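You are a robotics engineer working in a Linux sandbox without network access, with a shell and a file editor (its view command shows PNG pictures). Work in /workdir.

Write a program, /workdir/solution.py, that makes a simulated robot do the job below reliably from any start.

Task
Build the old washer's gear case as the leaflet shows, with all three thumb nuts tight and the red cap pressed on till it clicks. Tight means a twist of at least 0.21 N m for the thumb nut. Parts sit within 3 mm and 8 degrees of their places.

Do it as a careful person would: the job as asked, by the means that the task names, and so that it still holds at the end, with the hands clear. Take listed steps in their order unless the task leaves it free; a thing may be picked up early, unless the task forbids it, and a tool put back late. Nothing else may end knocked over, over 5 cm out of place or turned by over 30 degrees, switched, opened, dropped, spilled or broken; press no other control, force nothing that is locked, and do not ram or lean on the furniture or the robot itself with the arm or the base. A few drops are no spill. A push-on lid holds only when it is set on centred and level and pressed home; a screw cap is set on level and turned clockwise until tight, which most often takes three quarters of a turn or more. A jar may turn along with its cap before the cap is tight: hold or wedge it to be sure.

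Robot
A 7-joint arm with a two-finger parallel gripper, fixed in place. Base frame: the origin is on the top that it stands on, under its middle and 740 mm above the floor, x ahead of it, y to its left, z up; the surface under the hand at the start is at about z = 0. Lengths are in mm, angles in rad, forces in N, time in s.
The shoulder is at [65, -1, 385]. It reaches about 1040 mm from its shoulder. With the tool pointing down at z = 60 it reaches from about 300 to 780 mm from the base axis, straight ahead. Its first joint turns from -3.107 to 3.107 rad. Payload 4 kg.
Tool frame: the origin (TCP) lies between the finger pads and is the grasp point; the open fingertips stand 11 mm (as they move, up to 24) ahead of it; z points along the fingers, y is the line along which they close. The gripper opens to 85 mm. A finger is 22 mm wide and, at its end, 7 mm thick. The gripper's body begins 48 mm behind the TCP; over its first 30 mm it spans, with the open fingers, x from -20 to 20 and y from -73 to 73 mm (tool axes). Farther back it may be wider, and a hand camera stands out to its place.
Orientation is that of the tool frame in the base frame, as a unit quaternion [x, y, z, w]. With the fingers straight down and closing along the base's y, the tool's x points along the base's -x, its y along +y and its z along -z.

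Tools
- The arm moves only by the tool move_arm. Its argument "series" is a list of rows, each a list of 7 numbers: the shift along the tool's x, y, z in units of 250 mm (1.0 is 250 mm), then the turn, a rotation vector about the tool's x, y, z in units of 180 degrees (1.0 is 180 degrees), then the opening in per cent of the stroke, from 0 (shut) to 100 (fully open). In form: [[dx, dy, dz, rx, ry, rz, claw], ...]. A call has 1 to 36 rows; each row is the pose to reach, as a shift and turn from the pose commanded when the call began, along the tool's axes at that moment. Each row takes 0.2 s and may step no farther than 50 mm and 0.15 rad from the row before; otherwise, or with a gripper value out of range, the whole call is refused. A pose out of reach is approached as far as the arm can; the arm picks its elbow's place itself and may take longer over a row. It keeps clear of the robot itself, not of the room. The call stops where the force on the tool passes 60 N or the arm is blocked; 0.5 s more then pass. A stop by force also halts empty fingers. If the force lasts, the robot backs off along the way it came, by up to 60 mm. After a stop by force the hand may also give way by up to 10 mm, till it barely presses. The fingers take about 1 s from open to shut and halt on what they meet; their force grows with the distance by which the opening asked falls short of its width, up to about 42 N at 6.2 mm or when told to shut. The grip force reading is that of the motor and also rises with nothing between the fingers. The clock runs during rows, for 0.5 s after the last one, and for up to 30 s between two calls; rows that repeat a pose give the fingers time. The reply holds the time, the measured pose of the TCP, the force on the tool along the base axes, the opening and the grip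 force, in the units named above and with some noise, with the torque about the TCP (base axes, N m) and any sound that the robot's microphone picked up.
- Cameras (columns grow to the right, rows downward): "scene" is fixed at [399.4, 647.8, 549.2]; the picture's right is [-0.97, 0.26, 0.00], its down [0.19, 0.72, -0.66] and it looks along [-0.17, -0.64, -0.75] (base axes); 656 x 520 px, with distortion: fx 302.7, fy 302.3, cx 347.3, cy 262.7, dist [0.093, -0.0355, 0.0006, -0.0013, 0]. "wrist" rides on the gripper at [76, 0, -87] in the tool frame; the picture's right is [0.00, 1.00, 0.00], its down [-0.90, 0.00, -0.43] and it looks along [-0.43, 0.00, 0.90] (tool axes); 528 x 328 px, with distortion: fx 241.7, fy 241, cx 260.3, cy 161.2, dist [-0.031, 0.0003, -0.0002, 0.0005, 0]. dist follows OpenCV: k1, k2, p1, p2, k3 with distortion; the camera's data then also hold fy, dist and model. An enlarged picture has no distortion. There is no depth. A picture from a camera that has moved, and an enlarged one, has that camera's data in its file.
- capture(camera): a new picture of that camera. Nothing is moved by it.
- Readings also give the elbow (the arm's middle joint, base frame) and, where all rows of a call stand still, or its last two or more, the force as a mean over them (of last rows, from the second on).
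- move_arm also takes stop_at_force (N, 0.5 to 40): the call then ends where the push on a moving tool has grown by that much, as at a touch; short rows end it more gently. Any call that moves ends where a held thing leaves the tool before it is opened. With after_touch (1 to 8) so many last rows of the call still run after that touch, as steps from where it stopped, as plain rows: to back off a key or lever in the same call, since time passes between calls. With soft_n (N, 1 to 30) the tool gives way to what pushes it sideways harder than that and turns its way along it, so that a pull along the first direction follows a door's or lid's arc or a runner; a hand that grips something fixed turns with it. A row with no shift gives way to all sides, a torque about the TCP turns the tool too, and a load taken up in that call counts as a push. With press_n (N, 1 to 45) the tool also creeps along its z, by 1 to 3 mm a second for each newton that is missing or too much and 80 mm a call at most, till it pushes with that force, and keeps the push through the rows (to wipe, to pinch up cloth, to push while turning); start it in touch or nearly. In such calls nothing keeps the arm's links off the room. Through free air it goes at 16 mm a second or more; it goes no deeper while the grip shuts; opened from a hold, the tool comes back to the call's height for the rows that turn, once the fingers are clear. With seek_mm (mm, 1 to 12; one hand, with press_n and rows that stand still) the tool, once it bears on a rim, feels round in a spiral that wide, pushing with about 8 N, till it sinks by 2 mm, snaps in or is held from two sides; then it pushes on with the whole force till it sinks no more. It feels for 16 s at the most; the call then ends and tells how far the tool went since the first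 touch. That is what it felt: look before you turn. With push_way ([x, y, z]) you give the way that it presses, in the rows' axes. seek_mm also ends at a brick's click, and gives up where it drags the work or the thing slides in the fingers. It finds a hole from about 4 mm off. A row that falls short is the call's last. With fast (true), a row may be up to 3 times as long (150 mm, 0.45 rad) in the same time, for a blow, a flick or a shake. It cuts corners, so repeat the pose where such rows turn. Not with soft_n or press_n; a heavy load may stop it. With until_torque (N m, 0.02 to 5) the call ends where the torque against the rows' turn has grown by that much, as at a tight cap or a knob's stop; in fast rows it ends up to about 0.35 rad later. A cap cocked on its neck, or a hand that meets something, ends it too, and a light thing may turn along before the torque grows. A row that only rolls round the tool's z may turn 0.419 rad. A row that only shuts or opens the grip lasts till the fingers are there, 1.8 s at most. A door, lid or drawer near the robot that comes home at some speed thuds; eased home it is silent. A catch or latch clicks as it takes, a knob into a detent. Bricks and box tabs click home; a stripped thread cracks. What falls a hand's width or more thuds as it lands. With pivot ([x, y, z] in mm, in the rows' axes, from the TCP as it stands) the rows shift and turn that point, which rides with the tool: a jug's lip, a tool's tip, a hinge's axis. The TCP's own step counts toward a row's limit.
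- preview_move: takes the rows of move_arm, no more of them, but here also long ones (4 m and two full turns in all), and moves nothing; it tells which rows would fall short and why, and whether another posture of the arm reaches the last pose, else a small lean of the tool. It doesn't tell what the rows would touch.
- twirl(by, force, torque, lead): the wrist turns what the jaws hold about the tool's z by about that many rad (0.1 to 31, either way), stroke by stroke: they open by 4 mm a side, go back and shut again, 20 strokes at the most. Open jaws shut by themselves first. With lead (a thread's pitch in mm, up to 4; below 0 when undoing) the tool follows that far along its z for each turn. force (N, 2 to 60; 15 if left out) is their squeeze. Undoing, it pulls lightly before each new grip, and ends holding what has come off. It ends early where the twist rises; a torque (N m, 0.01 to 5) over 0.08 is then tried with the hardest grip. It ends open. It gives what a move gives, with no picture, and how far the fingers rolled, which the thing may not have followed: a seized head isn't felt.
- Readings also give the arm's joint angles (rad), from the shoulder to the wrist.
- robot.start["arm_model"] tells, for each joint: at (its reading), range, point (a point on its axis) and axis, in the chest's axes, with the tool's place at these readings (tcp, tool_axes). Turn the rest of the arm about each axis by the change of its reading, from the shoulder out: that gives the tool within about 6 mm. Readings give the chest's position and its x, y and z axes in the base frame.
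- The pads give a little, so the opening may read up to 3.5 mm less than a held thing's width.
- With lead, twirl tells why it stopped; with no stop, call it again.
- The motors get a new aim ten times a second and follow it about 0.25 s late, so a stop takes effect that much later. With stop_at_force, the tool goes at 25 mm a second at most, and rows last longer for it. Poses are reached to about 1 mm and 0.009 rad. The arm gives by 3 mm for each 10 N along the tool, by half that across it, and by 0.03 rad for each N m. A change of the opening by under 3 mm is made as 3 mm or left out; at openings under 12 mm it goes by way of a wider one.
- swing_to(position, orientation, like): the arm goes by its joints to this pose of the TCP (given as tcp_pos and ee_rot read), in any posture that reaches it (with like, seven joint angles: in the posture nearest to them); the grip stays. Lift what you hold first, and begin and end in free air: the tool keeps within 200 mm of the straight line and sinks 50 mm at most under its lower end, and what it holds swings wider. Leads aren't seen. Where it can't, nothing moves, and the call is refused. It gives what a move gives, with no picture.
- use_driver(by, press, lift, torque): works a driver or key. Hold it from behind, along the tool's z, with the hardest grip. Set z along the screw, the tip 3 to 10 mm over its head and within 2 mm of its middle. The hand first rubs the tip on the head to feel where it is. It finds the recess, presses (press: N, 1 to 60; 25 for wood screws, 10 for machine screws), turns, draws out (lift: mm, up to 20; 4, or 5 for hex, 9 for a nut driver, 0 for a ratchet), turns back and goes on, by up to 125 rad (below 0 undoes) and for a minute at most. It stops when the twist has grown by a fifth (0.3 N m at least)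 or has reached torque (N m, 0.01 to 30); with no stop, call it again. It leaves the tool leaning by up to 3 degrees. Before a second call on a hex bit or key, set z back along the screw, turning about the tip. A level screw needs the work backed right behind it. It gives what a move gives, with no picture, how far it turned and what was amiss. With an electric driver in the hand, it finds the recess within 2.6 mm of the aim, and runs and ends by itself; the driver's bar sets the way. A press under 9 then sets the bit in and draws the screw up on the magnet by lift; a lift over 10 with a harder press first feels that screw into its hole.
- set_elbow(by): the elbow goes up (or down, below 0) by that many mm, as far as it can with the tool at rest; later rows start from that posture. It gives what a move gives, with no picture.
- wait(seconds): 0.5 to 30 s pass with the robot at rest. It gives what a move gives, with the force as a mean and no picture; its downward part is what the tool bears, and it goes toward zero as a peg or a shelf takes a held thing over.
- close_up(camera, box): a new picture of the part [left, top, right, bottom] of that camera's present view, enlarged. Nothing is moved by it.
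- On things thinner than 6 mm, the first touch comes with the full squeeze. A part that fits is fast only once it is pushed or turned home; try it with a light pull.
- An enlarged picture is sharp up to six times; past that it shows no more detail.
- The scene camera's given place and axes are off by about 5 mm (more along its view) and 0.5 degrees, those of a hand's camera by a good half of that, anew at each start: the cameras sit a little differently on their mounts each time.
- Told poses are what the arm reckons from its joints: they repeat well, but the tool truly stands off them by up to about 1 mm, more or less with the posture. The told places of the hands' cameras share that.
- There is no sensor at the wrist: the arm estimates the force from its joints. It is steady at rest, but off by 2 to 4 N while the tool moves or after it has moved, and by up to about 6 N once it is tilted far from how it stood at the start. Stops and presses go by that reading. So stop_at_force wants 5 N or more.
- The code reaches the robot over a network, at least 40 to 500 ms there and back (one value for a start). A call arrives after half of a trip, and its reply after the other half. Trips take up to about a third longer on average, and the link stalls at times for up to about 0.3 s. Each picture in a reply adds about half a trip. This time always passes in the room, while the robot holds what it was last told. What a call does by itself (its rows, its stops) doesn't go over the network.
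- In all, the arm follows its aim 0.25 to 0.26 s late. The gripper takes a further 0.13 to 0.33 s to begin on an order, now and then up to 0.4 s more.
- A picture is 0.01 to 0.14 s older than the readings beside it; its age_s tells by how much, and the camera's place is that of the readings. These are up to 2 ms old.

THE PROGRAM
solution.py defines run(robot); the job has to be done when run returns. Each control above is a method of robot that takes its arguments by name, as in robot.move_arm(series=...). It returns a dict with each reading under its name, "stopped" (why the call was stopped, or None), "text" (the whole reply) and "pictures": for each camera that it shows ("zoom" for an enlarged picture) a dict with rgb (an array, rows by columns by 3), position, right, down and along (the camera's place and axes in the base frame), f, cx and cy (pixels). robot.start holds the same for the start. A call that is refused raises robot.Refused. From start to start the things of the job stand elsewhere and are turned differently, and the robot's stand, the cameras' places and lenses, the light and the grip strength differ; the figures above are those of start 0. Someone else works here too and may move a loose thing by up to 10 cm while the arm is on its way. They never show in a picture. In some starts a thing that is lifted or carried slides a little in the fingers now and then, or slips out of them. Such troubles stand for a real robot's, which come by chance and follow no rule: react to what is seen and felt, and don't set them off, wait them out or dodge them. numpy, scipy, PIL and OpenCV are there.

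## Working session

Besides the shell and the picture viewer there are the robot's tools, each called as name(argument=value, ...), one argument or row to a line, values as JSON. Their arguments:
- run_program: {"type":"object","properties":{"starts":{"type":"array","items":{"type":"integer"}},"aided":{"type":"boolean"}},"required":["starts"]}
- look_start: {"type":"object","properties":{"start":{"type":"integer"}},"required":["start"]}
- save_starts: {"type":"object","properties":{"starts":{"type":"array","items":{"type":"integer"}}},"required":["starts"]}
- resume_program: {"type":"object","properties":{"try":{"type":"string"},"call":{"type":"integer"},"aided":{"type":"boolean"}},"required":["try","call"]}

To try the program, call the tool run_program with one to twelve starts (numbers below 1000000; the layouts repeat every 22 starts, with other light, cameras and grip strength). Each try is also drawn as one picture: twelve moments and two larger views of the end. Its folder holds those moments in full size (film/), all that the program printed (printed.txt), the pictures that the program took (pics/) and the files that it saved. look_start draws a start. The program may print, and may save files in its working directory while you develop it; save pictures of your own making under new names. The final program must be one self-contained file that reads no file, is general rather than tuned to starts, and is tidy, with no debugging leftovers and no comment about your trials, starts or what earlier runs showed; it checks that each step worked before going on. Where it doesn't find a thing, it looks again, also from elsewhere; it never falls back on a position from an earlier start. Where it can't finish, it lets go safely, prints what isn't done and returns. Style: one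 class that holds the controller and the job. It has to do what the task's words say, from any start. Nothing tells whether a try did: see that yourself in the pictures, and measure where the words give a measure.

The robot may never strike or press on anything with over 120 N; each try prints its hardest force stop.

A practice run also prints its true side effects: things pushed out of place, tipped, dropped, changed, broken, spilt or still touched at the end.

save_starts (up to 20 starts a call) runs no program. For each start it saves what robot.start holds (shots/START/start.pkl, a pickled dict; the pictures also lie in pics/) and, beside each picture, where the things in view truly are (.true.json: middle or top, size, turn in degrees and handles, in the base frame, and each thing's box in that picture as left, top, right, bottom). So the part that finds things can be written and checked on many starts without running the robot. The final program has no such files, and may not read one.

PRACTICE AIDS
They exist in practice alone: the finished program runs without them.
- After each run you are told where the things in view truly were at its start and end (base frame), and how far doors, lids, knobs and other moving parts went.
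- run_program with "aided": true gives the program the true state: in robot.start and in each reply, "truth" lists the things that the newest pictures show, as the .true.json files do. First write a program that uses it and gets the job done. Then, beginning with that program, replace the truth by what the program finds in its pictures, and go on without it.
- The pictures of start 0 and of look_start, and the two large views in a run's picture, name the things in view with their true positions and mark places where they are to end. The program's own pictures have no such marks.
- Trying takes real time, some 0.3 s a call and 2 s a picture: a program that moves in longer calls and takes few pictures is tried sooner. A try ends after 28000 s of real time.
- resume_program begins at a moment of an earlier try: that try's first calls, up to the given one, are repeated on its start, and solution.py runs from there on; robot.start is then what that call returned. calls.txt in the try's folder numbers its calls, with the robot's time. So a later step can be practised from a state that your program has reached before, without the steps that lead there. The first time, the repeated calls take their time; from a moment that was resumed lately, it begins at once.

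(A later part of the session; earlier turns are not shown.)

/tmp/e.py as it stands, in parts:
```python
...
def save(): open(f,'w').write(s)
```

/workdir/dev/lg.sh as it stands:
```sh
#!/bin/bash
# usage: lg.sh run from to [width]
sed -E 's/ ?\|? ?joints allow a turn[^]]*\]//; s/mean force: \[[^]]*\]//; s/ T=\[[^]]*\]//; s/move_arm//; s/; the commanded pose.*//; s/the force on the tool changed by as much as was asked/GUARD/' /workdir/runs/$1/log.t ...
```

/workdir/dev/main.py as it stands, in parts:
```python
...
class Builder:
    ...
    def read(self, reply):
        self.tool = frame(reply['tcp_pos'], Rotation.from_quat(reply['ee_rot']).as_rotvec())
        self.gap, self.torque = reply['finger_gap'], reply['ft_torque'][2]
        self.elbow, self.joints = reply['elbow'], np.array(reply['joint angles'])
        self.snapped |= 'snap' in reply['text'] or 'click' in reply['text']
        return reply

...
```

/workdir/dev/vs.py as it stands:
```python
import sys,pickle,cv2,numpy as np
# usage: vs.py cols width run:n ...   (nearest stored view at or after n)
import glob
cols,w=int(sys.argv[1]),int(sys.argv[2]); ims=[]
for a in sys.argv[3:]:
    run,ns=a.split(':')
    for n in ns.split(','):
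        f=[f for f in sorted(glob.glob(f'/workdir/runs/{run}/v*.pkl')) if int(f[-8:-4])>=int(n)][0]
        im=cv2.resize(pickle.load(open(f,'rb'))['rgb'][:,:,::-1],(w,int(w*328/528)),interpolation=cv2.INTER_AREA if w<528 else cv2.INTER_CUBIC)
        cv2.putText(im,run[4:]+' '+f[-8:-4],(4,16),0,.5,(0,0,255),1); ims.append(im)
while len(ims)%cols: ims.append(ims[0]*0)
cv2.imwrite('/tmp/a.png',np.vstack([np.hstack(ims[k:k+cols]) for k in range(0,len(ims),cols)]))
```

View /tmp/a.png

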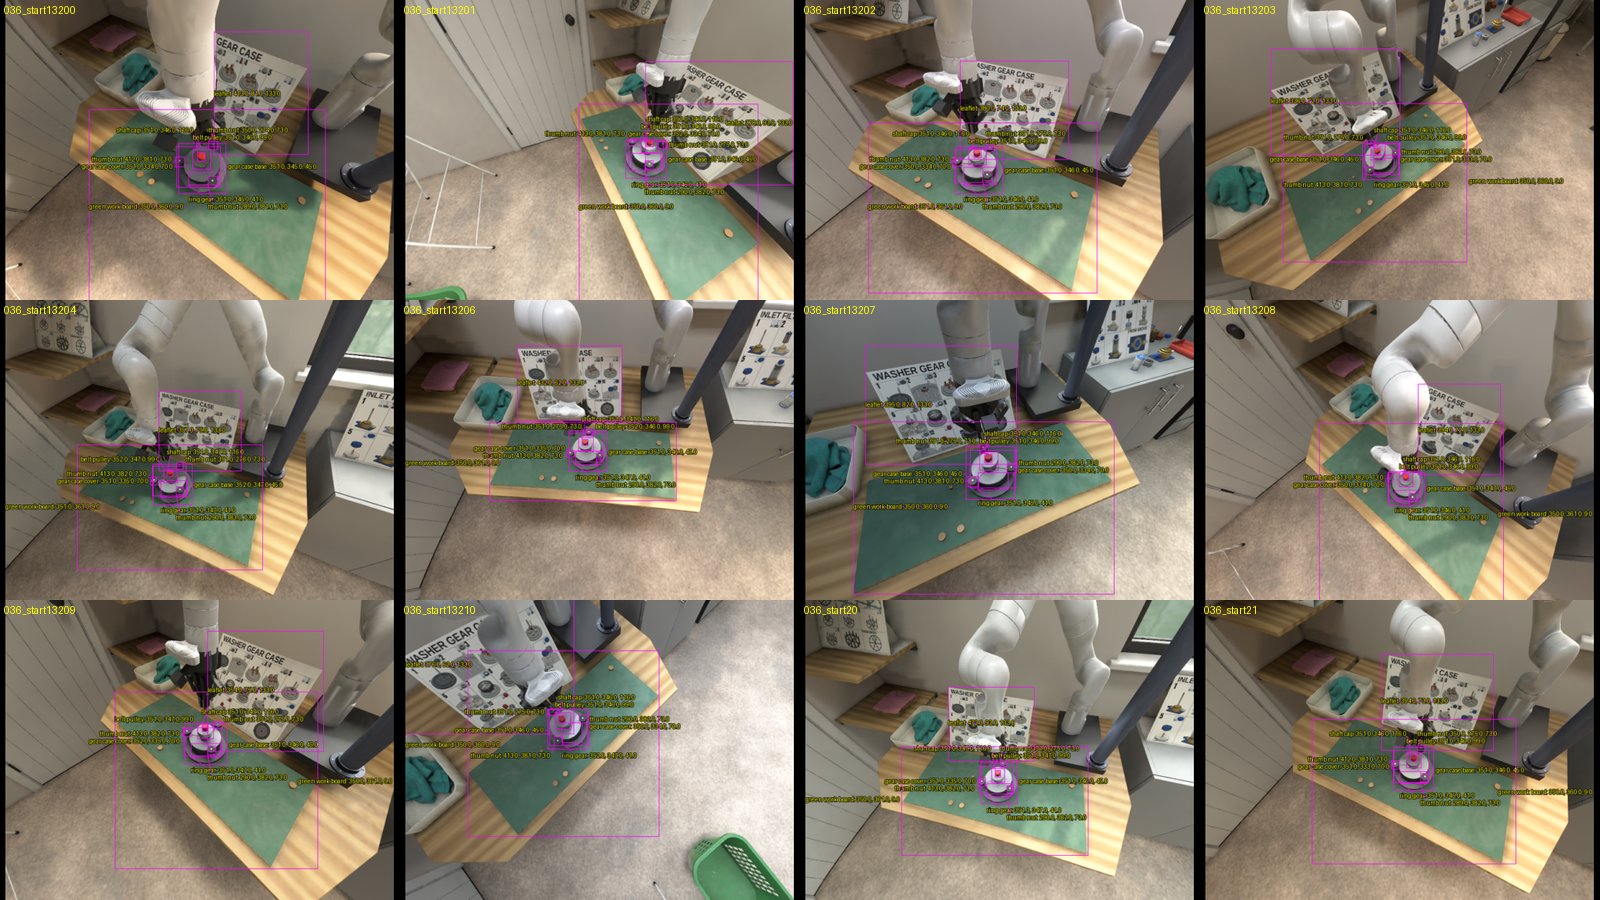

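```bash
cd /workdir; ls runs/036_start13204/pics/*.png | xargs -n1 basename | tr '\n' ' '; echo; grep -n close_up runs/036_start13204/calls.txt | awk '{printf "%s@%s ", $1,$2}' | sed -E 's/[0-9]+://g'; echo; ls runs/036_start21/pics/*.png | xargs -n1 basename | sed 's/_zoom.png//' | tr '\n' ' '
cat > dev/pm.py <<'EOF'
import sys,glob,os
from PIL import Image, ImageDraw
run,a,b,cols,W=sys.argv[1],int(sys.argv[2]),int(sys.argv[3]),int(sys.argv[4]),int(sys.argv[5])
fs=sorted(glob.glob(f'/workdir/runs/{run}/pics/*zoom.png'),key=lambda f:int(os.path.basename(f).split('_')[0]))
fs=[f for f in fs if a<=int(os.path.basename(f).split('_')[0])<=b]
H=W*328//528
M=Image.new('RGB',(W*cols,H*((len(fs)+cols-1)//cols)))
for i,f in enumerate(fs):
    im=Image.open(f).convert('RGB').resize((W,H),Image.LANCZOS)
    ImageDraw.Draw(im).text((4,4),os.path.basename(f).split('_')[0],fill='yellow')
    M.paste(im,(i%cols*W,i//cols*H))
M.save(sys.argv[6] if len(sys.argv)>6 else '/tmp/a.png')
EOF
```

```text
000_scene.png 000_wrist.png 006_zoom.png 008_zoom.png 011_zoom.png 014_zoom.png 016_zoom.png 019_zoom.png 021_zoom.png 031_zoom.png 037_zoom.png 050_zoom.png 067_zoom.png 069_zoom.png 075_zoom.png 087_zoom.png 090_zoom.png 096_zoom.png 108_zoom.png 110_zoom.png 116_zoom.png 128_zoom.png 130_zoom.png 136_zoom.png 147_zoom.png 149_zoom.png 155_zoom.png 170_zoom.png 172_zoom.png 178_zoom.png 191_zoom.png 193_zoom.png 199_zoom.png 215_zoom.png 226_zoom.png 228_zoom.png 233_zoom.png 246_zoom.png 248_zoom.png 254_zoom.png 260_zoom.png 271_zoom.png 273_zoom.png 279_zoom.png 289_zoom.png 304_zoom.png 319_zoom.png 321_zoom.png 326_zoom.png 337_zoom.png 339_zoom.png 342_zoom.png 343_zoom.png 345_zoom.png 346_zoom.png 348_zoom.png 351_zoom.png 352_zoom.png 354_zoom.png 357_zoom.png 358_zoom.png 360_zoom.png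 362_zoom.png 363_zoom.png 365_zoom.png 368_zoom.png 369_zoom.png 371_zoom.png 373_zoom.png 375_zoom.png 380_zoom.png 391_zoom.png 393_zoom.png 398_zoom.png 409_zoom.png 412_zoom.png 418_zoom.png 429_zoom.png 431_zoom.png 437_zoom.png 448_zoom.png 798_zoom.png 803_zoom.png 813_zoom.png 828_zoom.png 842_zoom.png 844_zoom.png 849_zoom.png 859_zoom.png 861_zoom.png 866_zoom.png 877_zoom.png 887_zoom.png 
4@11.9 6@15.1 8@18.2 10@24.7 12@29.0 14@32.5 16@36.0 23@55.3 28@65.9 38@78.1 52@94.0 54@96.7 59@107.4 69@120.6 71@124.5 76@134.6 86@147.4 88@151.0 93@161.7 103@174.3 105@178.2 110@187.3 120@200.8 122@204.5 127@212.6 140@232.2 142@235.9 147@244.5 159@261.5 161@265.2 166@273.6 181@296.4 191@306.6 193@310.8 198@320.0 210@336.1 212@338.6 217@346.4 223@354.7 233@366.9 235@370.2 240@378.8 250@388.5 264@405.1 278@422.4 280@427.6 285@435.6 295@450.8 297@454.5 299@482.6 300@484.6 302@488.6 303@490.6 305@496.2 307@523.0 308@525.0 310@529.8 312@553.7 313@554.8 315@558.4 317@564.4 318@565.5 320@569.2 322@584.9 323@585.9 325@589.7 327@594.0 329@596.9 334@605.6 344@618.7 346@622.9 351@632.2 362@646.1 364@649.3 370@662.6 381@675.9 383@680.1 388@691.4 399@703.6 738@1257.8 743@1266.7 753@1277.0 767@1291.2 781@1307.3 783@1311.9 788@1321.8 798@1332.2 800@1335.5 805@1343.8 815@1353.6 825@1364.3 
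000_scene.png 000_wrist.png 004 006 009 012 014 017 019 028 034 046 062 065 071 083 086 092 1001 1006 1016 1027 104 106 112 124 126 132 143 145 151 168 179 181 187 197 200 205 212 218 224 231 237 244 250 258 265 271 277 283 294 296 302 312 314 320 330 340 342 347 357 372 387 399 402 407 415 424 432 441 450 459 468 477 485 490 498 507 515 529 531 536 546 548 554 565 567 572 584 586 591 602 953 958 969 982 984 989 999 
```

```bash
cd /workdir; python dev/pm.py 036_start13204 337 391 6 300 /tmp/a.png; python dev/pm.py 036_start21 399 529 4 440 /tmp/b.png
```

```text
(no output)
```

View /tmp/a.png

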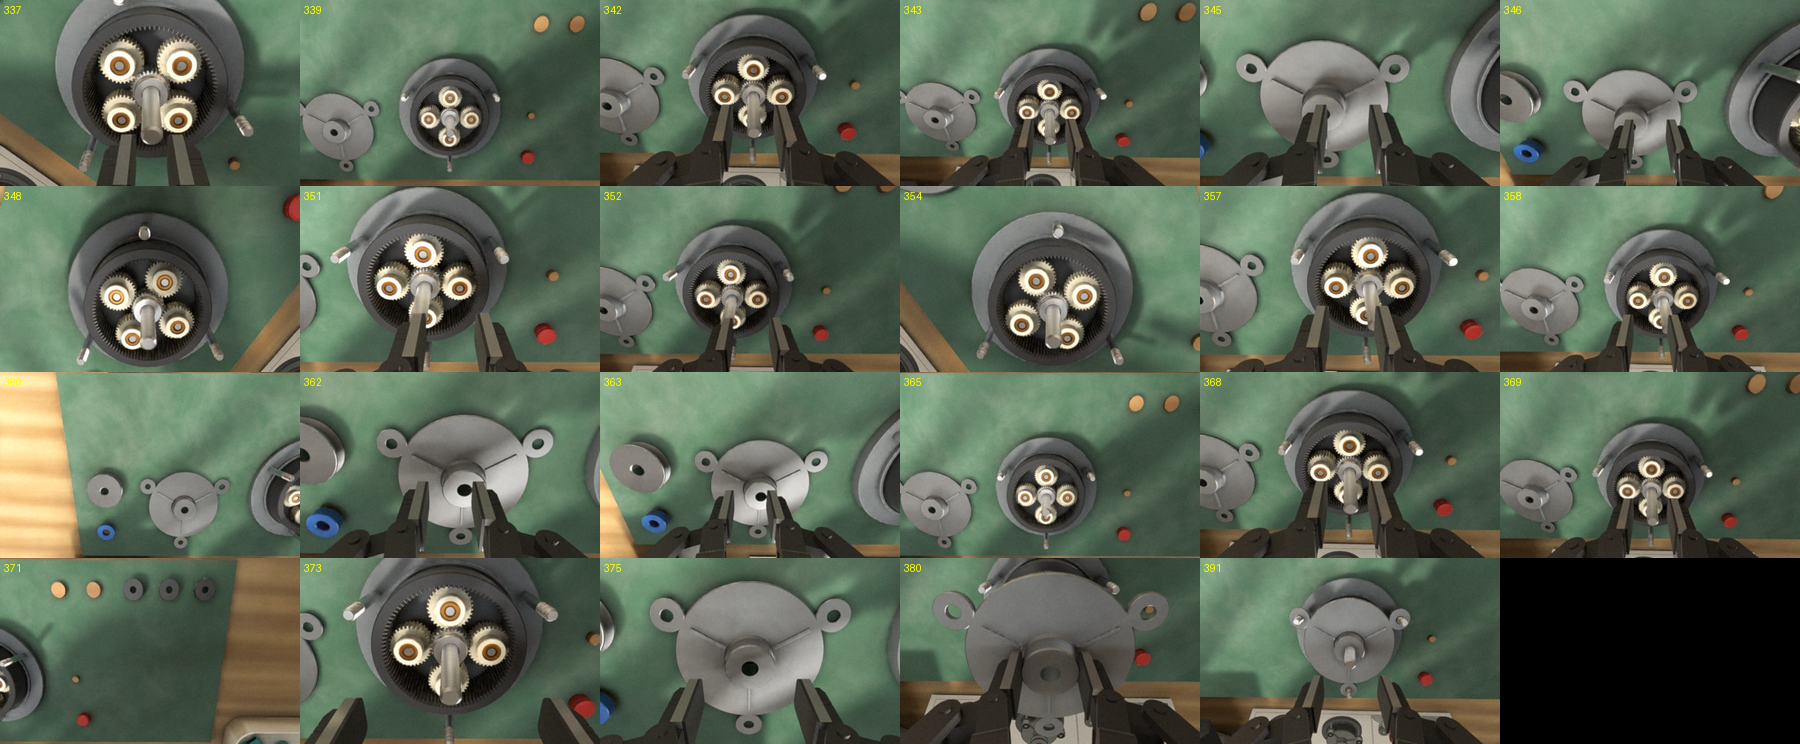

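View /tmp/b.png

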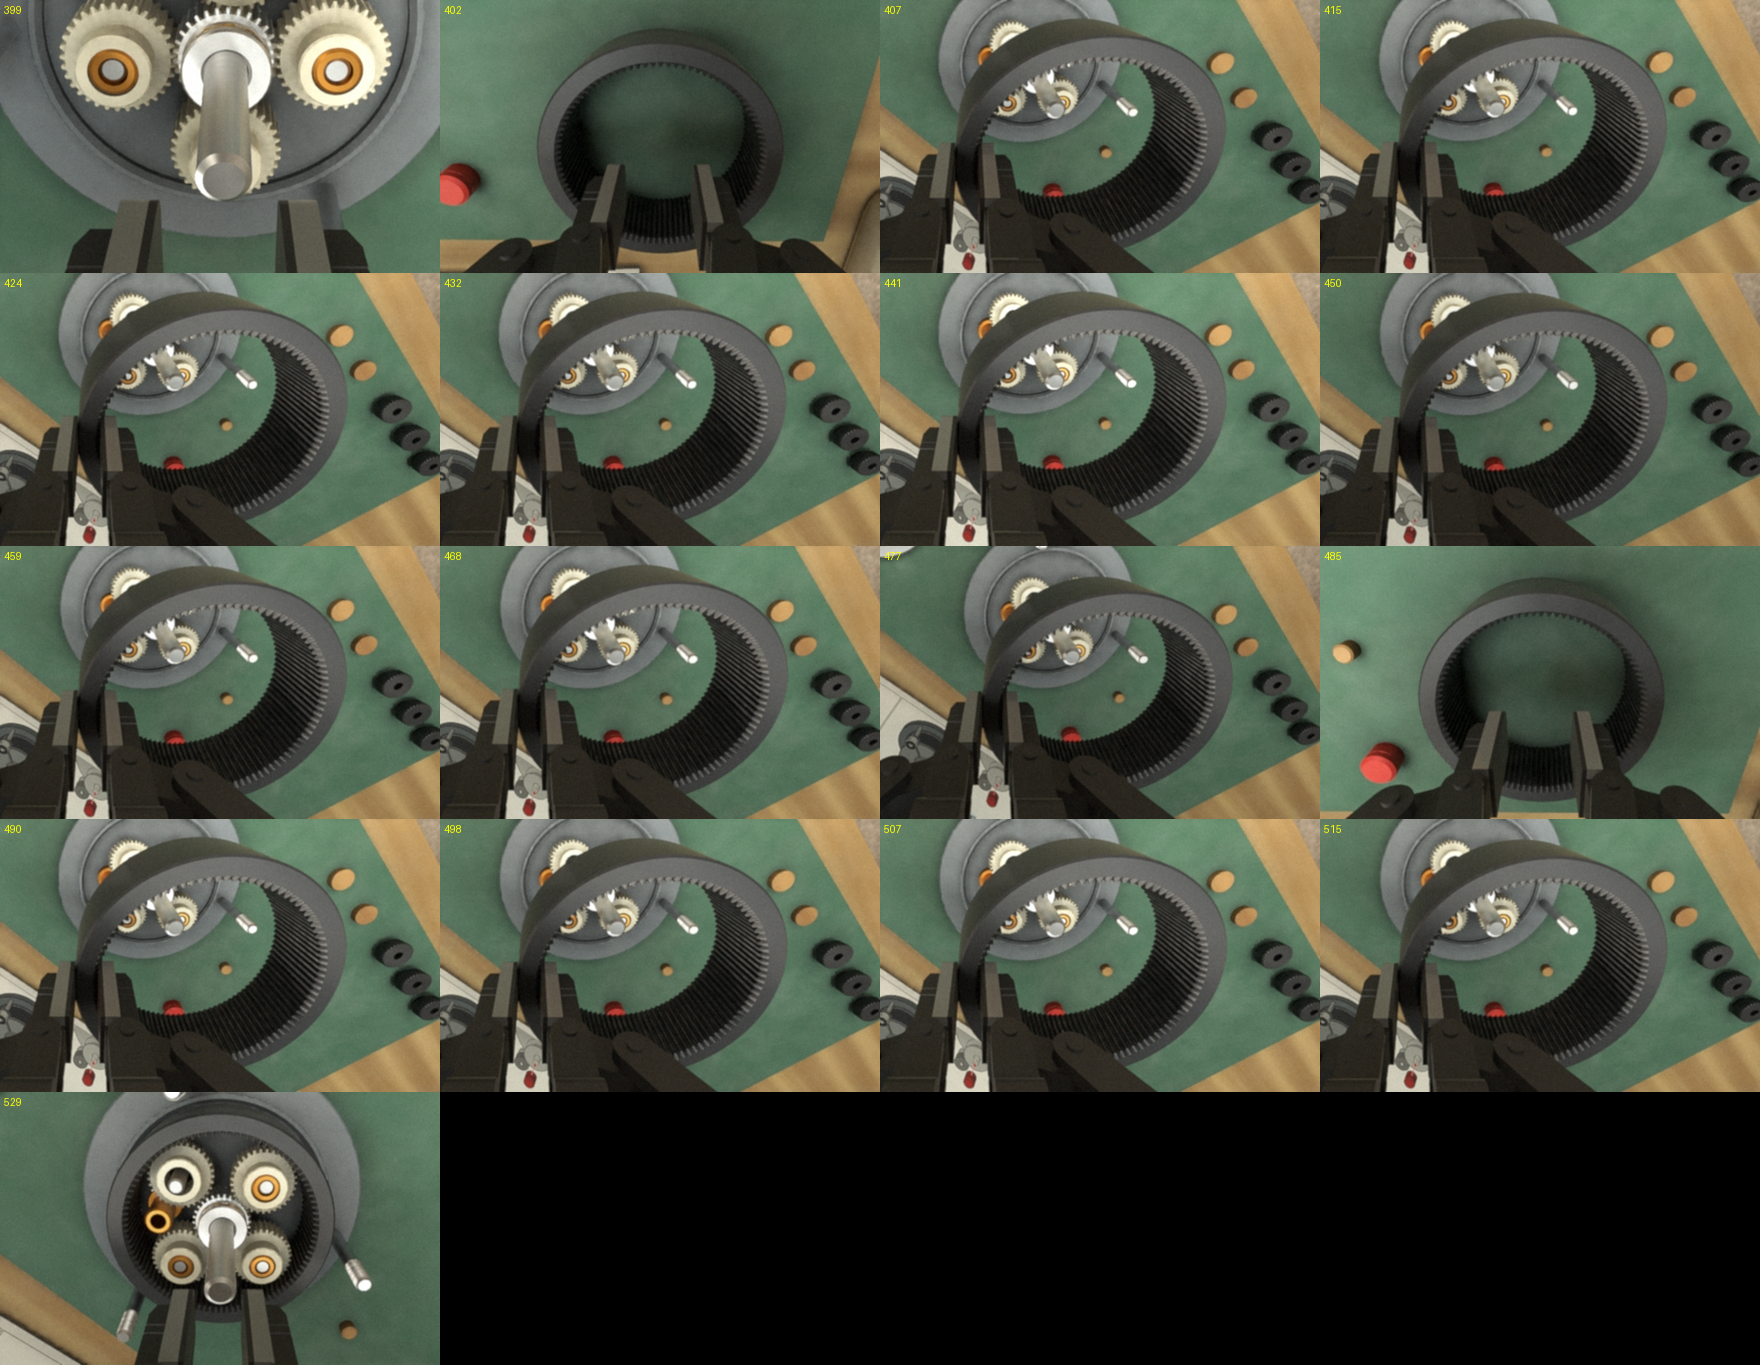

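```bash
cd /workdir; python dev/pm.py 036_start21 143 399 6 300 /tmp/a.png; for d in runs/036_*; do echo -n "$d: "; ls $d/pics/*zoom.png | xargs -n1 basename | sed 's/_zoom.png//' | sort -n | tr '\n' ' ' | python -c "
import sys
n=[int(x) for x in sys.stdin.read().split()]
i=max(range(1,len(n)),key=lambda k:n[k]-n[k-1]); print(n[i-18:i])"; done
```

```text
runs/036_start13200: [317, 331, 343, 345, 350, 361, 363, 368, 379, 381, 386, 398, 400, 405, 416, 419, 424, 435]
runs/036_start13201: [328, 330, 335, 346, 348, 353, 364, 366, 371, 383, 385, 392, 403, 405, 413, 415, 420, 432]
runs/036_start13202: [278, 292, 311, 313, 318, 329, 331, 336, 347, 349, 355, 366, 368, 374, 385, 387, 393, 404]
runs/036_start13203: [318, 333, 346, 349, 354, 364, 367, 372, 382, 385, 390, 401, 403, 409, 420, 422, 428, 439]
runs/036_start13204: [363, 365, 368, 369, 371, 373, 375, 380, 391, 393, 398, 409, 412, 418, 429, 431, 437, 448]
runs/036_start13206: [310, 315, 326, 328, 329, 332, 334, 339, 350, 352, 357, 369, 371, 377, 389, 391, 396, 408]
runs/036_start13207: [311, 324, 335, 337, 342, 353, 355, 360, 371, 373, 379, 390, 392, 398, 409, 411, 417, 428]
runs/036_start13208: [370, 372, 377, 388, 390, 395, 406, 408, 414, 416, 422, 433, 435, 441, 452, 454, 460, 471]
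runs/036_start13209: [294, 309, 322, 324, 329, 340, 342, 347, 358, 360, 365, 377, 379, 384, 396, 398, 403, 415]
runs/036_start13210: [340, 356, 366, 368, 374, 384, 386, 392, 402, 404, 409, 421, 423, 428, 440, 442, 447, 459]
runs/036_start20: [370, 384, 397, 399, 404, 415, 417, 422, 433, 435, 440, 452, 454, 460, 471, 474, 479, 490]
runs/036_start21: [485, 490, 498, 507, 515, 529, 531, 536, 546, 548, 554, 565, 567, 572, 584, 586, 591, 602]
```

View /tmp/a.png

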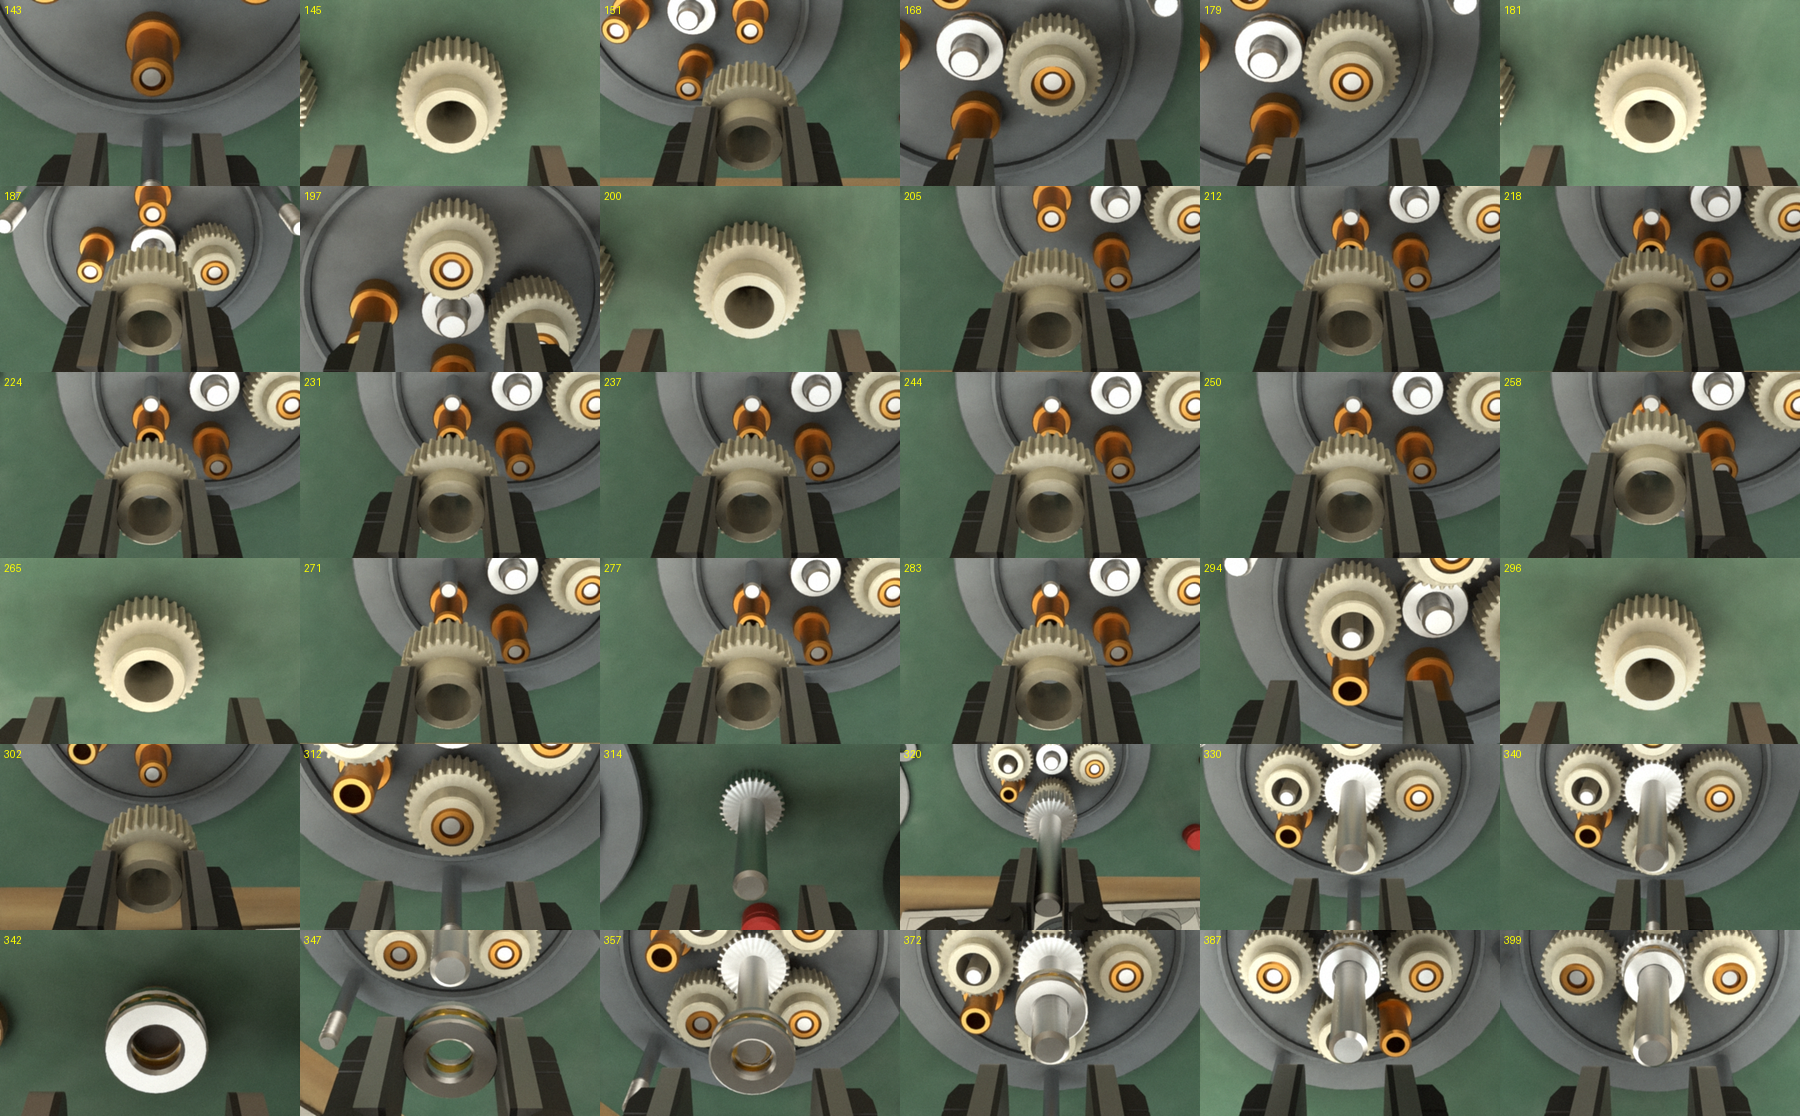

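```bash
cd /workdir; cat > dev/pl.py <<'EOF'
import sys
from PIL import Image, ImageDraw
cols,W=int(sys.argv[1]),int(sys.argv[2]); items=[(a.split(':')[0],int(n)) for a in sys.argv[3:] for n in a.split(':')[1].split(',')]
H=W*328//528
M=Image.new('RGB',(W*cols,H*((len(items)+cols-1)//cols)))
for i,(r,n) in enumerate(items):
    im=Image.open(f'/workdir/runs/{r}/pics/{n:03d}_zoom.png').convert('RGB').resize((W,H),Image.LANCZOS)
    ImageDraw.Draw(im).text((4,4),f'{r} {n}',fill='yellow'); M.paste(im,(i%cols*W,i//cols*H))
M.save('/tmp/a.png')
EOF
python dev/pl.py 4 400 036_start13200:361 036_start13201:346 036_start13202:329 036_start13203:364 036_start13204:373 036_start13206:326 036_start13207:353 036_start13208:388 036_start13209:340 036_start13210:384 036_start20:415 036_start21:529
echo; for d in runs/02[3-9]_* runs/033_*; do awk -v d=$d '/^== install/{nm=$4} /^#/{n=$1} /-> start_on False/{c[nm]++} END{s=""; for(k in c) s=s" "k":"c[k]; if(s!="") print d, s}' $d/log.txt; done; sed -n 160,185p runs/036_start21/calls.txt | tr '\n' ';'
```

```text
runs/023_start2209  sun:1
runs/023_start2217  sun:1
runs/023_start2222  sun:1
runs/023_start4400  sun:5
runs/023_start4424  sun:4
runs/025_start6601  sun:21
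runs/025_start6607  sun:1
runs/025_start6608  sun:6
runs/025_start6609  sun:1
runs/025_start6612  sun:3
runs/027_start8801  sun:11
runs/027_start8802  sun:6
runs/027_start8803  sun:3
runs/027_start8806  sun:8
runs/027_start8807  sun:3
runs/027_start8814  sun:32
runs/029_start6601  sun:1
runs/029_start6609  bearing:1
runs/029_start6610  sun:1
runs/033_start11000  sun:1
runs/033_start11008  bearing:1
runs/033_start11017  bearing:1 planet:1
160 239.3 s move_arm;161 240.4 s move_arm;162 242.2 s move_arm;163 242.9 s move_arm;164 244.4 s move_arm;165 245.4 s move_arm;166 246.5 s move_arm;167 246.6 s close_up;168 249.9 s move_arm;169 250.0 s close_up;170 251.5 s move_arm;171 253.5 s move_arm;172 254.8 s move_arm;173 257.8 s move_arm;174 257.9 s close_up;175 259.1 s move_arm;176 261.1 s move_arm;177 261.9 s move_arm;178 263.0 s move_arm;179 264.2 s move_arm;180 264.3 s close_up;181 265.5 s move_arm;182 267.4 s move_arm;183 268.2 s move_arm;184 269.4 s move_arm;185 270.6 s move_arm;
```

View /tmp/a.png

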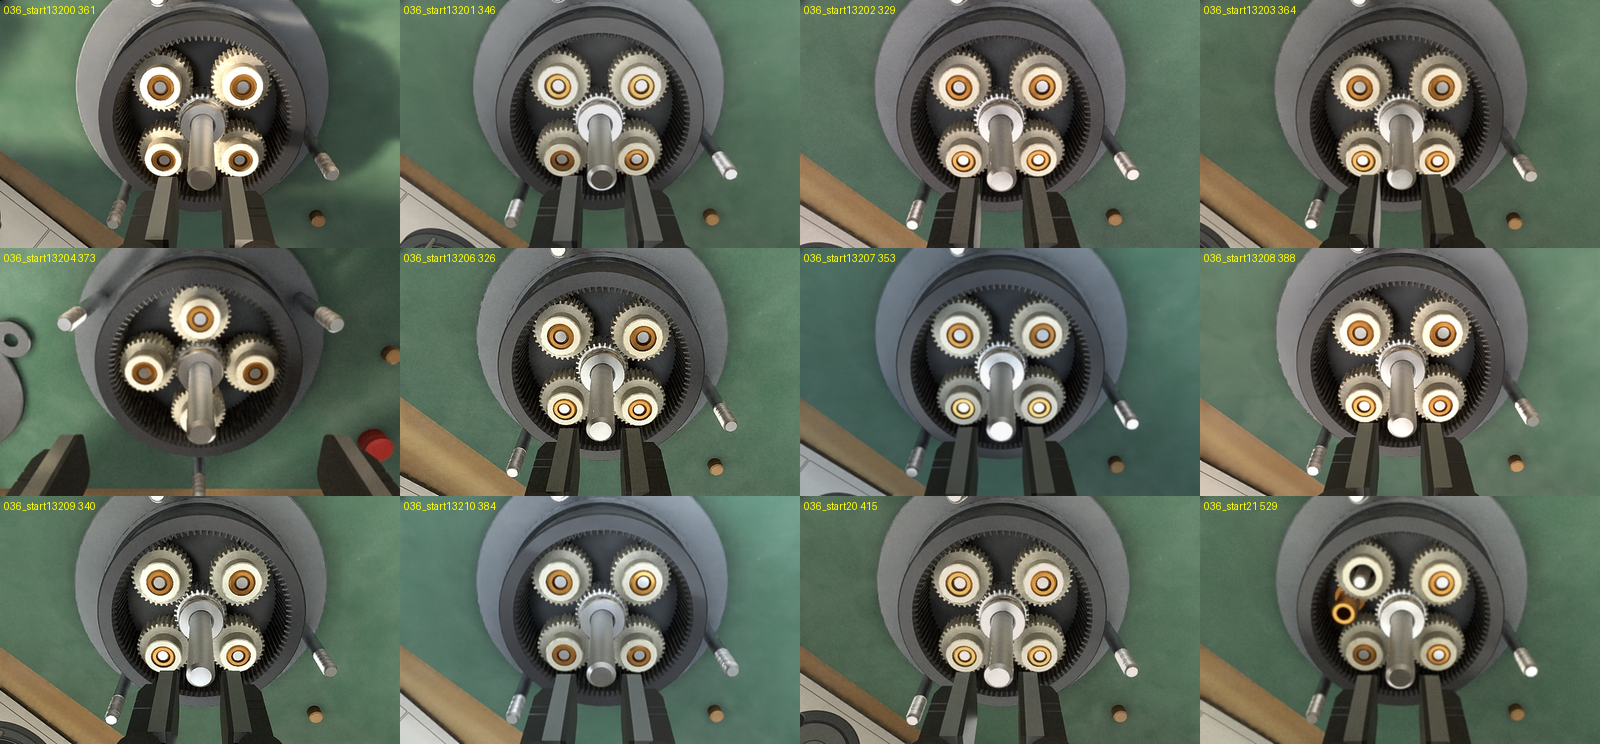

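```bash
cd /workdir; sed -n 179,200p runs/036_start21/calls.txt | tr '\n' ';'; echo; cat dev/t26.py | head -40; cat runs/036_start21/pics/212_zoom.json; grep -B14 -A12 'start_on False' runs/033_start11017/log.txt | sed -n 28,60p | cut -c1-230
```

```text
179 264.2 s move_arm;180 264.3 s close_up;181 265.5 s move_arm;182 267.4 s move_arm;183 268.2 s move_arm;184 269.4 s move_arm;185 270.6 s move_arm;186 270.6 s close_up;187 272.1 s move_arm;188 274.1 s move_arm;189 274.8 s move_arm;190 276.0 s move_arm;191 277.2 s move_arm;192 277.3 s close_up;193 278.8 s move_arm;194 280.8 s move_arm;195 281.6 s move_arm;196 282.7 s move_arm;197 283.9 s move_arm;198 284.0 s close_up;199 285.7 s move_arm;200 287.5 s move_arm;
# re-run recognise on labelled close looks
import sys; sys.path.insert(0,'/workdir/dev')
from t25 import *
from multiprocessing import Pool
cv2.setNumThreads(1)
E=pickle.load(open('/workdir/dev/lying.pk','rb'))
TRUE=[3,10,12,24,25,28,34,40,50,51,58,86,88,89,90,93,96,99,106,115,117,118,126,132,135,136,137,138,140,144,145,146,152,155,157,158,160,161,162,163,192,194,195,198,203,205,208,214,215,227,234,250,252,254,346,351,407,429,430]
FALSE=[0,7,14,18,69,74,82,130,183,185,197,202,211,216,222,224,225,229,231,232,233,239,241,245,249,255,257,258,259,261,262,264,267,271,272,276,277,278,284,287,291,298,301,302,303,308,313,317,318,326,334,342,347,350,354,357,365,367,369,374,380,383,386,396,404,413,416,420,423]
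def job(i):
    e=E[i]; e['thing']=Thing(*e['thing']); res=[]; tints=[]; t0=time.time()
    for n in e['ns']:
        b,v,p=setup(e,n); t=b.recognise(v,e['thing']); res.append(t); tints.append('(%d,%d)'%tuple(np.round(np.ravel(b.tint(v,t.name,t.pose))*9.49)) if t else '')
        if len(res)==1 or (t and (not res[0] or t.likeness>res[0].likeness+.15)):
            im=overlay(b,v,p['rgb'],t.name,t.pose,1) if t else p['rgb'][:,:,::-1].copy()
    txt=f"{i}{e['thing'].name[:2]} "+'/'.join(f'{t.likeness:.2f}'[1:]+k if t else '-' for t,k in zip(res,tints))
    im=cv2.resize(im,(237,147),interpolation=cv2.INTER_AREA); cv2.putText(im,txt,(2,14),0,.5,(0,255,255),1)
    return txt,im,time.time()-t0
if __name__=='__main__':
    sets={'T':TRUE,'F':FALSE}
    for k in sys.argv[1:]:
        R=Pool(2).map(job,sets.get(k) or eval(k),1); print(k,'; '.join(r[0] for r in R),'| mean s',np.mean([r[2] for r in R]).round(1))
        ims=[r[1] for r in R]
        while len(ims)%8: ims.append(ims[0]*0)
        cv2.imwrite(f'/tmp/r{k[0] if k in sets else "X"}.png',np.vstack([np.hstack(ims[j:j+8]) for j in range(0,len(ims),8)]))
{"position": [318.5, 408.2, 224.3], "right": [1.0, 0.0028, 0.0039], "down": [0.0009, -0.9077, 0.4197], "along": [0.0047, -0.4197, -0.9077], "f": 720.8, "cx": 275.6, "cy": 99.8, "age_s": 0.025}--
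  -> locate planet 205,410,7 0.55 => planet 204,412,8 0.44
#271 t=466 r=8 move_arm[12] travel<pick  p=[206.2, 411.6, 81.4] F=[-0.3, -1.6, 0.5] T=[0.17, -0.04, 0.04] gap=31.9 gf=0.1 j7=1.43 
#272 t=468 r=3 move_arm[7] pick<_pick {'stop_at_force': 10} p=[206.2, 410.9, 50.7] F=[-0.2, -1.7, 1.7] T=[0.26, -0.01, 0.08] gap=31.9 gf=0.0 j7=1.42 
#273 t=469 r=8 move_arm[1] grip<pick  p=[206.3, 411.0, 50.7] F=[-0.2, -1.7, 1.8] T=[0.26, -0.02, 0.08] gap=21.7 gf=40.8 j7=1.42 
  -> pick None
#274 t=473 r=11 move_arm[17] travel<sight  p=[351.0, 303.3, 148.6] F=[-1.2, -1.3, -0.4] T=[0.14, -0.09, 0.09] gap=21.7 gf=40.8 j7=0.93 
#275 t=473 close_up look<sight {'box': [173, 119, 355, 232]}
   fit measure_held planet [351.07, 303.93, 106.71] axis [-0.003, 0.017] head -67.1 score 0.51 tint [0.74, 0.11] d=[-0.1, 0.0, 0.5]
   fit sight bush tip [350.13, 313.44, 51.48] axis [0.0, 0.0] head 0.0 score 0.87 tint [0.01, 0.63] d=[-0.4, -0.2, 0.0]
  -> sight None
#276 t=475 r=3 move_arm[1] start_on<put_on  p=[349.9, 312.7, 148.7] F=[-0.7, -1.2, -0.6] T=[0.19, -0.09, 0.08] gap=21.7 gf=40.6 j7=0.93 
#277 t=477 r=5 move_arm[9] start_on<put_on {'stop_at_force': 10} p=[349.8, 311.7, 105.7] F=[-1.0, -0.2, 1.2] T=[-0.04, -0.03, 0.18] gap=21.7 gf=40.4 j7=0.94 
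#278 t=478 r=2 move_arm[1] start_on<put_on  p=[350.1, 312.2, 101.1] F=[-0.9, -2.9, 2.0] T=[0.36, -0.09, 0.2] gap=21.7 gf=40.8 j7=0.94 
#279 t=479 r=8 move_arm[3] start_on<put_on  p=[350.1, 312.6, 98.3] F=[-3.7, -3.3, 9.2] T=[0.41, -0.08, 0.12] gap=21.7 gf=41.2 j7=0.94 
  -> start_on False
#280 t=480 r=10 move_arm[4] travel<sight  p=[349.6, 302.1, 148.0] F=[-1.0, 0.9, 0.3] T=[-0.16, -0.02, 0.0] gap=21.7 gf=40.7 j7=0.93 
#281 t=480 close_up look<sight {'box': [174, 120, 355, 232]}
   fit measure_held planet [349.55, 302.04, 104.78] axis [0.001, 0.015] head -67.5 score 0.58 tint [0.78, 0.08] d=[0.1, -1.5, -1.3]
   fit sight bush tip [350.18, 313.89, 51.48] axis [0.0, 0.0] head 0.0 score 0.11 tint [0.86, 0.77] d=[0.1, 0.5, 0.0]
  -> sight None
#282 t=482 r=3 move_arm[1] start_on<put_on  p=[350.5, 312.9, 147.5] F=[-0.7, -0.5, 1.2] T=[0.14, -0.1, 0.01] gap=21.7 gf=40.6 j7=0.93 
#283 t=484 r=11 move_arm[9] start_on<put_on {'stop_at_force': 10} p=[349.9, 312.1, 107.2] F=[-0.9, -1.1, 1.3] T=[0.19, -0.09, 0.11] gap=21.7 gf=40.5 j7=0.97 
#284 t=485 r=5 move_arm[1] start_on<put_on  p=[350.2, 312.4, 102.3] F=[0.6, 0.1, -0.4] T=[0.06, 0.1, 0.09] gap=21.7 gf=40.9 j7=0.97 
#285 t=486 r=7 move_arm[3] start_on<put_on  p=[350.6, 312.7, 98.3] F=[-1.5, -2.7, 6.2] T=[0.37, -0.02, 0.08] gap=21.7 gf=40.9 j7=0.97 
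  -> start_on True
#286 t=487 r=9 move_arm[6] slide_down<put_on {'stop_at_force': 12} p=[350.6, 312.6, 98.2] F=[-1.5, -1.9, 2.5] T=[0.32, -0.15, 0.09] gap=21.7 gf=40.5 j7=0.97 stopped in row 3: the force on the tool changed by as much as was asked; 
#287 t=490 r=22 move_arm[10] slide_down<put_on  p=[350.3, 312.3, 93.3] F=[-0.2, -2.8, 1.4] T=[0.26, 0.11, 0.06] gap=21.7 gf=41.4 j7=0.94 
```

```bash
cd /workdir; dev/lg.sh 033_start11017 286 300 200; cat dev/t25.py | head -30; cat dev/base.py | head -50; python dev/vs.py 3 520 033_start11017:275,281,$(ls runs/033_start11017/v029*.pkl | head -1 | sed -E 's/.*v0*([0-9]+).pkl/\1/')
```

```text
#286 t=487 r=9 [6] slide_down<put_on {'stop_at_force': 12} p=[350.6, 312.6, 98.2] F=[-1.5, -1.9, 2.5] gap=21.7 gf=40.5 j7=0.97 stopped in row 3: GUARD
#287 t=490 r=22 [10] slide_down<put_on  p=[350.3, 312.3, 93.3] F=[-0.2, -2.8, 1.4] gap=21.7 gf=41.4 j7=0.94 
#288 t=492 r=18 [6] slide_down<put_on {'stop_at_force': 12} p=[350.4, 312.5, 81.0] F=[-0.1, 0.9, 1.4] gap=21.7 gf=41.1 j7=0.94 stopped in row 6: GUARD
#289 t=494 r=26 [10] slide_down<put_on  p=[350.6, 312.7, 80.8] F=[-3.2, -0.7, 11.3] gap=21.7 gf=41.1 j7=0.92 
#290 t=495 r=9 [1] slide_down<put_on {'stop_at_force': 12} p=[350.7, 312.7, 80.6] F=[-4.3, -3.7, 20.0] gap=21.7 gf=40.4 j7=0.92 
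#291 t=498 r=24 [9] slide_down<put_on  p=[350.7, 312.7, 75.7] F=[-1.0, -2.1, 1.5] gap=21.7 gf=40.7 j7=0.95 
#292 t=498 r=7 [1] slide_down<put_on {'stop_at_force': 12} p=[350.8, 312.8, 74.5] F=[0.3, -2.1, 3.5] gap=21.7 gf=41.2 j7=0.95 
  -> slide_down True
#293 t=499 r=7 [1] release<let_go  p=[350.8, 312.9, 74.5] F=[0.3, -2.2, 3.5] gap=21.7 gf=40.6 j7=0.95 
#294 t=500 r=7 [1] grip<release  p=[350.8, 312.9, 73.3] F=[-0.3, -0.5, 1.7] gap=27.7 gf=0.0 j7=0.95 
#295 t=502 r=2 [2] let_go<put_on  p=[351.5, 312.5, 129.4] F=[0.6, -0.6, 0.1] gap=27.7 gf=0.0 j7=0.92 
  -> put_on None
#296 t=503 r=2 [3] travel<height_on  p=[350.1, 313.6, 128.1] F=[-0.8, -0.3, 1.0] gap=27.7 gf=0.0 j7=0.87 
   fit height_on planet [351.69, 312.2, 29.94] axis [-0.021, 0.013] head 0.0 score 0.52 tint [0.85, 0.19] d=[1.6, -1.2, -1.5]
  -> height_on -1.5480679956612704
== install 9 planet at call 297 t=503 real=1340
#298 t=507 r=5 [14] travel<locate  p=[28.2, 464.3, 81.1] F=[-0.2, -1.2, 0.8] gap=39.5 gf=0.0 j7=0.17 
   fit recognise planet [28.98, 464.95, 8.2] axis [0.0, 0.0] head 0.0 score 0.51 tint [0.76, 0.0] d=[0.4, 0.7, 0.7]
  -> locate planet 29,464,7 0.50 => planet 29,465,7 0.45
#300 t=508 r=2 [3] travel<pick  p=[29.5, 464.9, 81.4] F=[-1.9, -1.6, -0.5] gap=31.5 gf=0.1 j7=0.17 
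# dataset of close looks at fallen candidates
import sys; sys.path.insert(0,'/workdir/dev')
from t19 import *
def unplain(x):
    if isinstance(x, tuple) and x and isinstance(x[0], str) and x[0]=='#T': return Thing(*x[1:])
    if isinstance(x, list): return [unplain(y) for y in x]
    return x
def thing_of(name,pos,ax,lk=1):
    ax=np.array(ax,float); ax=ax/np.linalg.norm(ax); c=np.cross(UP,ax); n=np.linalg.norm(c)
    turn=(c/n if n>1e-9 else np.array([1.,0,0]))*np.arccos(ax[2]); return Thing(name,frame(pos,turn),lk)
def locs(runs):
    for d in sorted(sum([glob.glob(f'/workdir/runs/{r}_start*') for r in runs],[])):
        run=d.split('/')[-1]; ns=[]; inst=0
        try: L=open(d+'/log.txt').read().split('\n')
        except: continue
        for l in L:
            if l.startswith('== install'): inst=int(l.split()[2])
            if l.startswith('#'):
                ns=ns+[int(l.split()[0][1:])] if 'look<locate' in l else []
            m=re.match(r'  -> locate (\w+) (\S+) (\S+)(?: ax(\[.*?\]))? => (.*)',l)
            if m and ns: yield dict(run=run,ns=ns,inst=inst,thing=thing_of(m[1],np.array(eval(m[2]),float),eval(m[4] or '[0,0,1.]'),float(m[3])),old=m[5],lying=bool(m[4]))
def setup(e,n):
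    b,v,p=lv(e['run'],n); st=pickle.load(open(f"/workdir/runs/{e['run']}/state{e['inst']:02d}.pk",'rb'))[2]
    b.floor=st['floor']; b.built=unplain(st['built']); b.loose=[t for t in unplain(st['loose']) if t.name!=e['thing'].name]
    b.mat=st.get('mat'); b.mat_size=st.get('mat_size'); b.refuted=[]
    return b,v,p
if __name__=='__main__':
    E=[e for e in locs(['019','020','025','027','028']) if e['lying']]
    print(len(E)); out=[]
    for e in E:
import numpy as np, time, pickle, os
from scipy.spatial.transform import Rotation as Rot
def down(yaw):
    c,s=np.cos(yaw),np.sin(yaw)
    return np.array([[c,s,0],[s,-c,0],[0,0,-1.]])
CAM=np.array([76,0,-87.]); ALONG=np.array([-.43,0,.903])
class Arm:
    def __init__(s,robot):
        s.robot=robot; s.take(robot.start); s.claw=100 if s.r['finger_gap']>80 else s.r['finger_gap']/.85
        s.cp=s.p.copy(); s.cR=s.R.copy(); s.f=open('log.txt','w'); s.n=0
    def say(s,*a): print(*a,file=s.f,flush=True)
    def take(s,r):
        s.r=r
        if 'tcp_pos' in r:
            s.p=np.array(r['tcp_pos']); s.R=Rot.from_quat(r['ee_rot']).as_matrix()
        return r
    def go(s,p=None,R=None,claw=None,step=45,rest=0,**kw):
        p=s.cp if p is None else np.array(p,float); R=s.cR if R is None else R
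        if claw is not None: s.claw=claw
        d=s.cR.T@(p-s.cp); w=Rot.from_matrix(s.cR.T@R).as_rotvec()
        n=int(max(1,np.ceil(np.linalg.norm(d)/step),np.ceil(np.linalg.norm(w)/.14)))
        rows=[[*(d*k/n/250),*(w*k/n/np.pi),s.claw] for k in range(1,n+1)]
        rows+=[rows[-1]]*rest
        r=s.take(s.robot.move_arm(series=[[float(v) for v in q] for q in rows],**kw))
        s.cp,s.cR=p,R
        s.show(kw)
        if r['stopped'] or 'press_n' in kw or 'soft_n' in kw: s.cp=s.p.copy()
        return r
    def show(s,kw=''):
        r=s.r
        extra=[l for l in r['text'].split('\n') if l.split(':')[0] not in ('t','tcp_pos','ee_rot','force','ft_torque','finger_gap','finger_force','joint angles','elbow','chest position','chest axes','joints allow a turn about the tool\'s z of')]
        s.say(s.robot._n,np.round(s.cp,1),'err',np.round(s.p-s.cp,1),np.round(Rot.from_matrix(s.R@s.cR.T).as_rotvec(),3),'F',r['force'],'T',r['ft_torque'],'gap',r['finger_gap'],r['finger_force'],r['stopped'],'t',r['t'],kw or '',extra or '')
    def snap(s,name,at=None,size=60,cam='wrist'):
        if at is None: r=s.robot.capture(camera=cam)
        else:
            if cam=='wrist':
                c=s.p+s.R@CAM; al=s.R@ALONG; ri=s.R[:,1]; dn=np.cross(al,ri); f,cx,cy,W,H=241.7,260,161,528,328
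            else:
                q=s.scene; c,al,ri,dn,f,cx,cy,W,H=q['position'],q['along'],q['right'],q['down'],q['f'],q['cx'],q['cy'],656,520
            d=np.array(at)-c; z=d@al; u=cx+f*(d@ri)/z; v=cy+f*(d@dn)/z; h=max(f*size/z/2,H/12); w=h*W/H
            box=[max(0,u-w),max(0,v-h),min(W,u+w),min(H,v+h)]
            r=s.robot.close_up(camera=cam,box=[int(round(b)) for b in box])
        pic=dict(list(r['pictures'].values())[0]); pic['tcp']=s.p; pic['R']=s.R; pic['gap']=s.r['finger_gap']
        pickle.dump(pic,open(f'{name}.pkl','wb'))
        s.say('snap',name,s.robot._n)
        return pic
    def view(s,at,dist,yaw,tilt=0):
        R=down(yaw)@Rot.from_rotvec([0,-tilt,0]).as_matrix()
        s.go(np.array(at)-R@(CAM+ALONG*dist),R,rest=1)
def tip(gap): return np.sqrt(57.5**2-(gap/2-5.7)**2)-33.0
```

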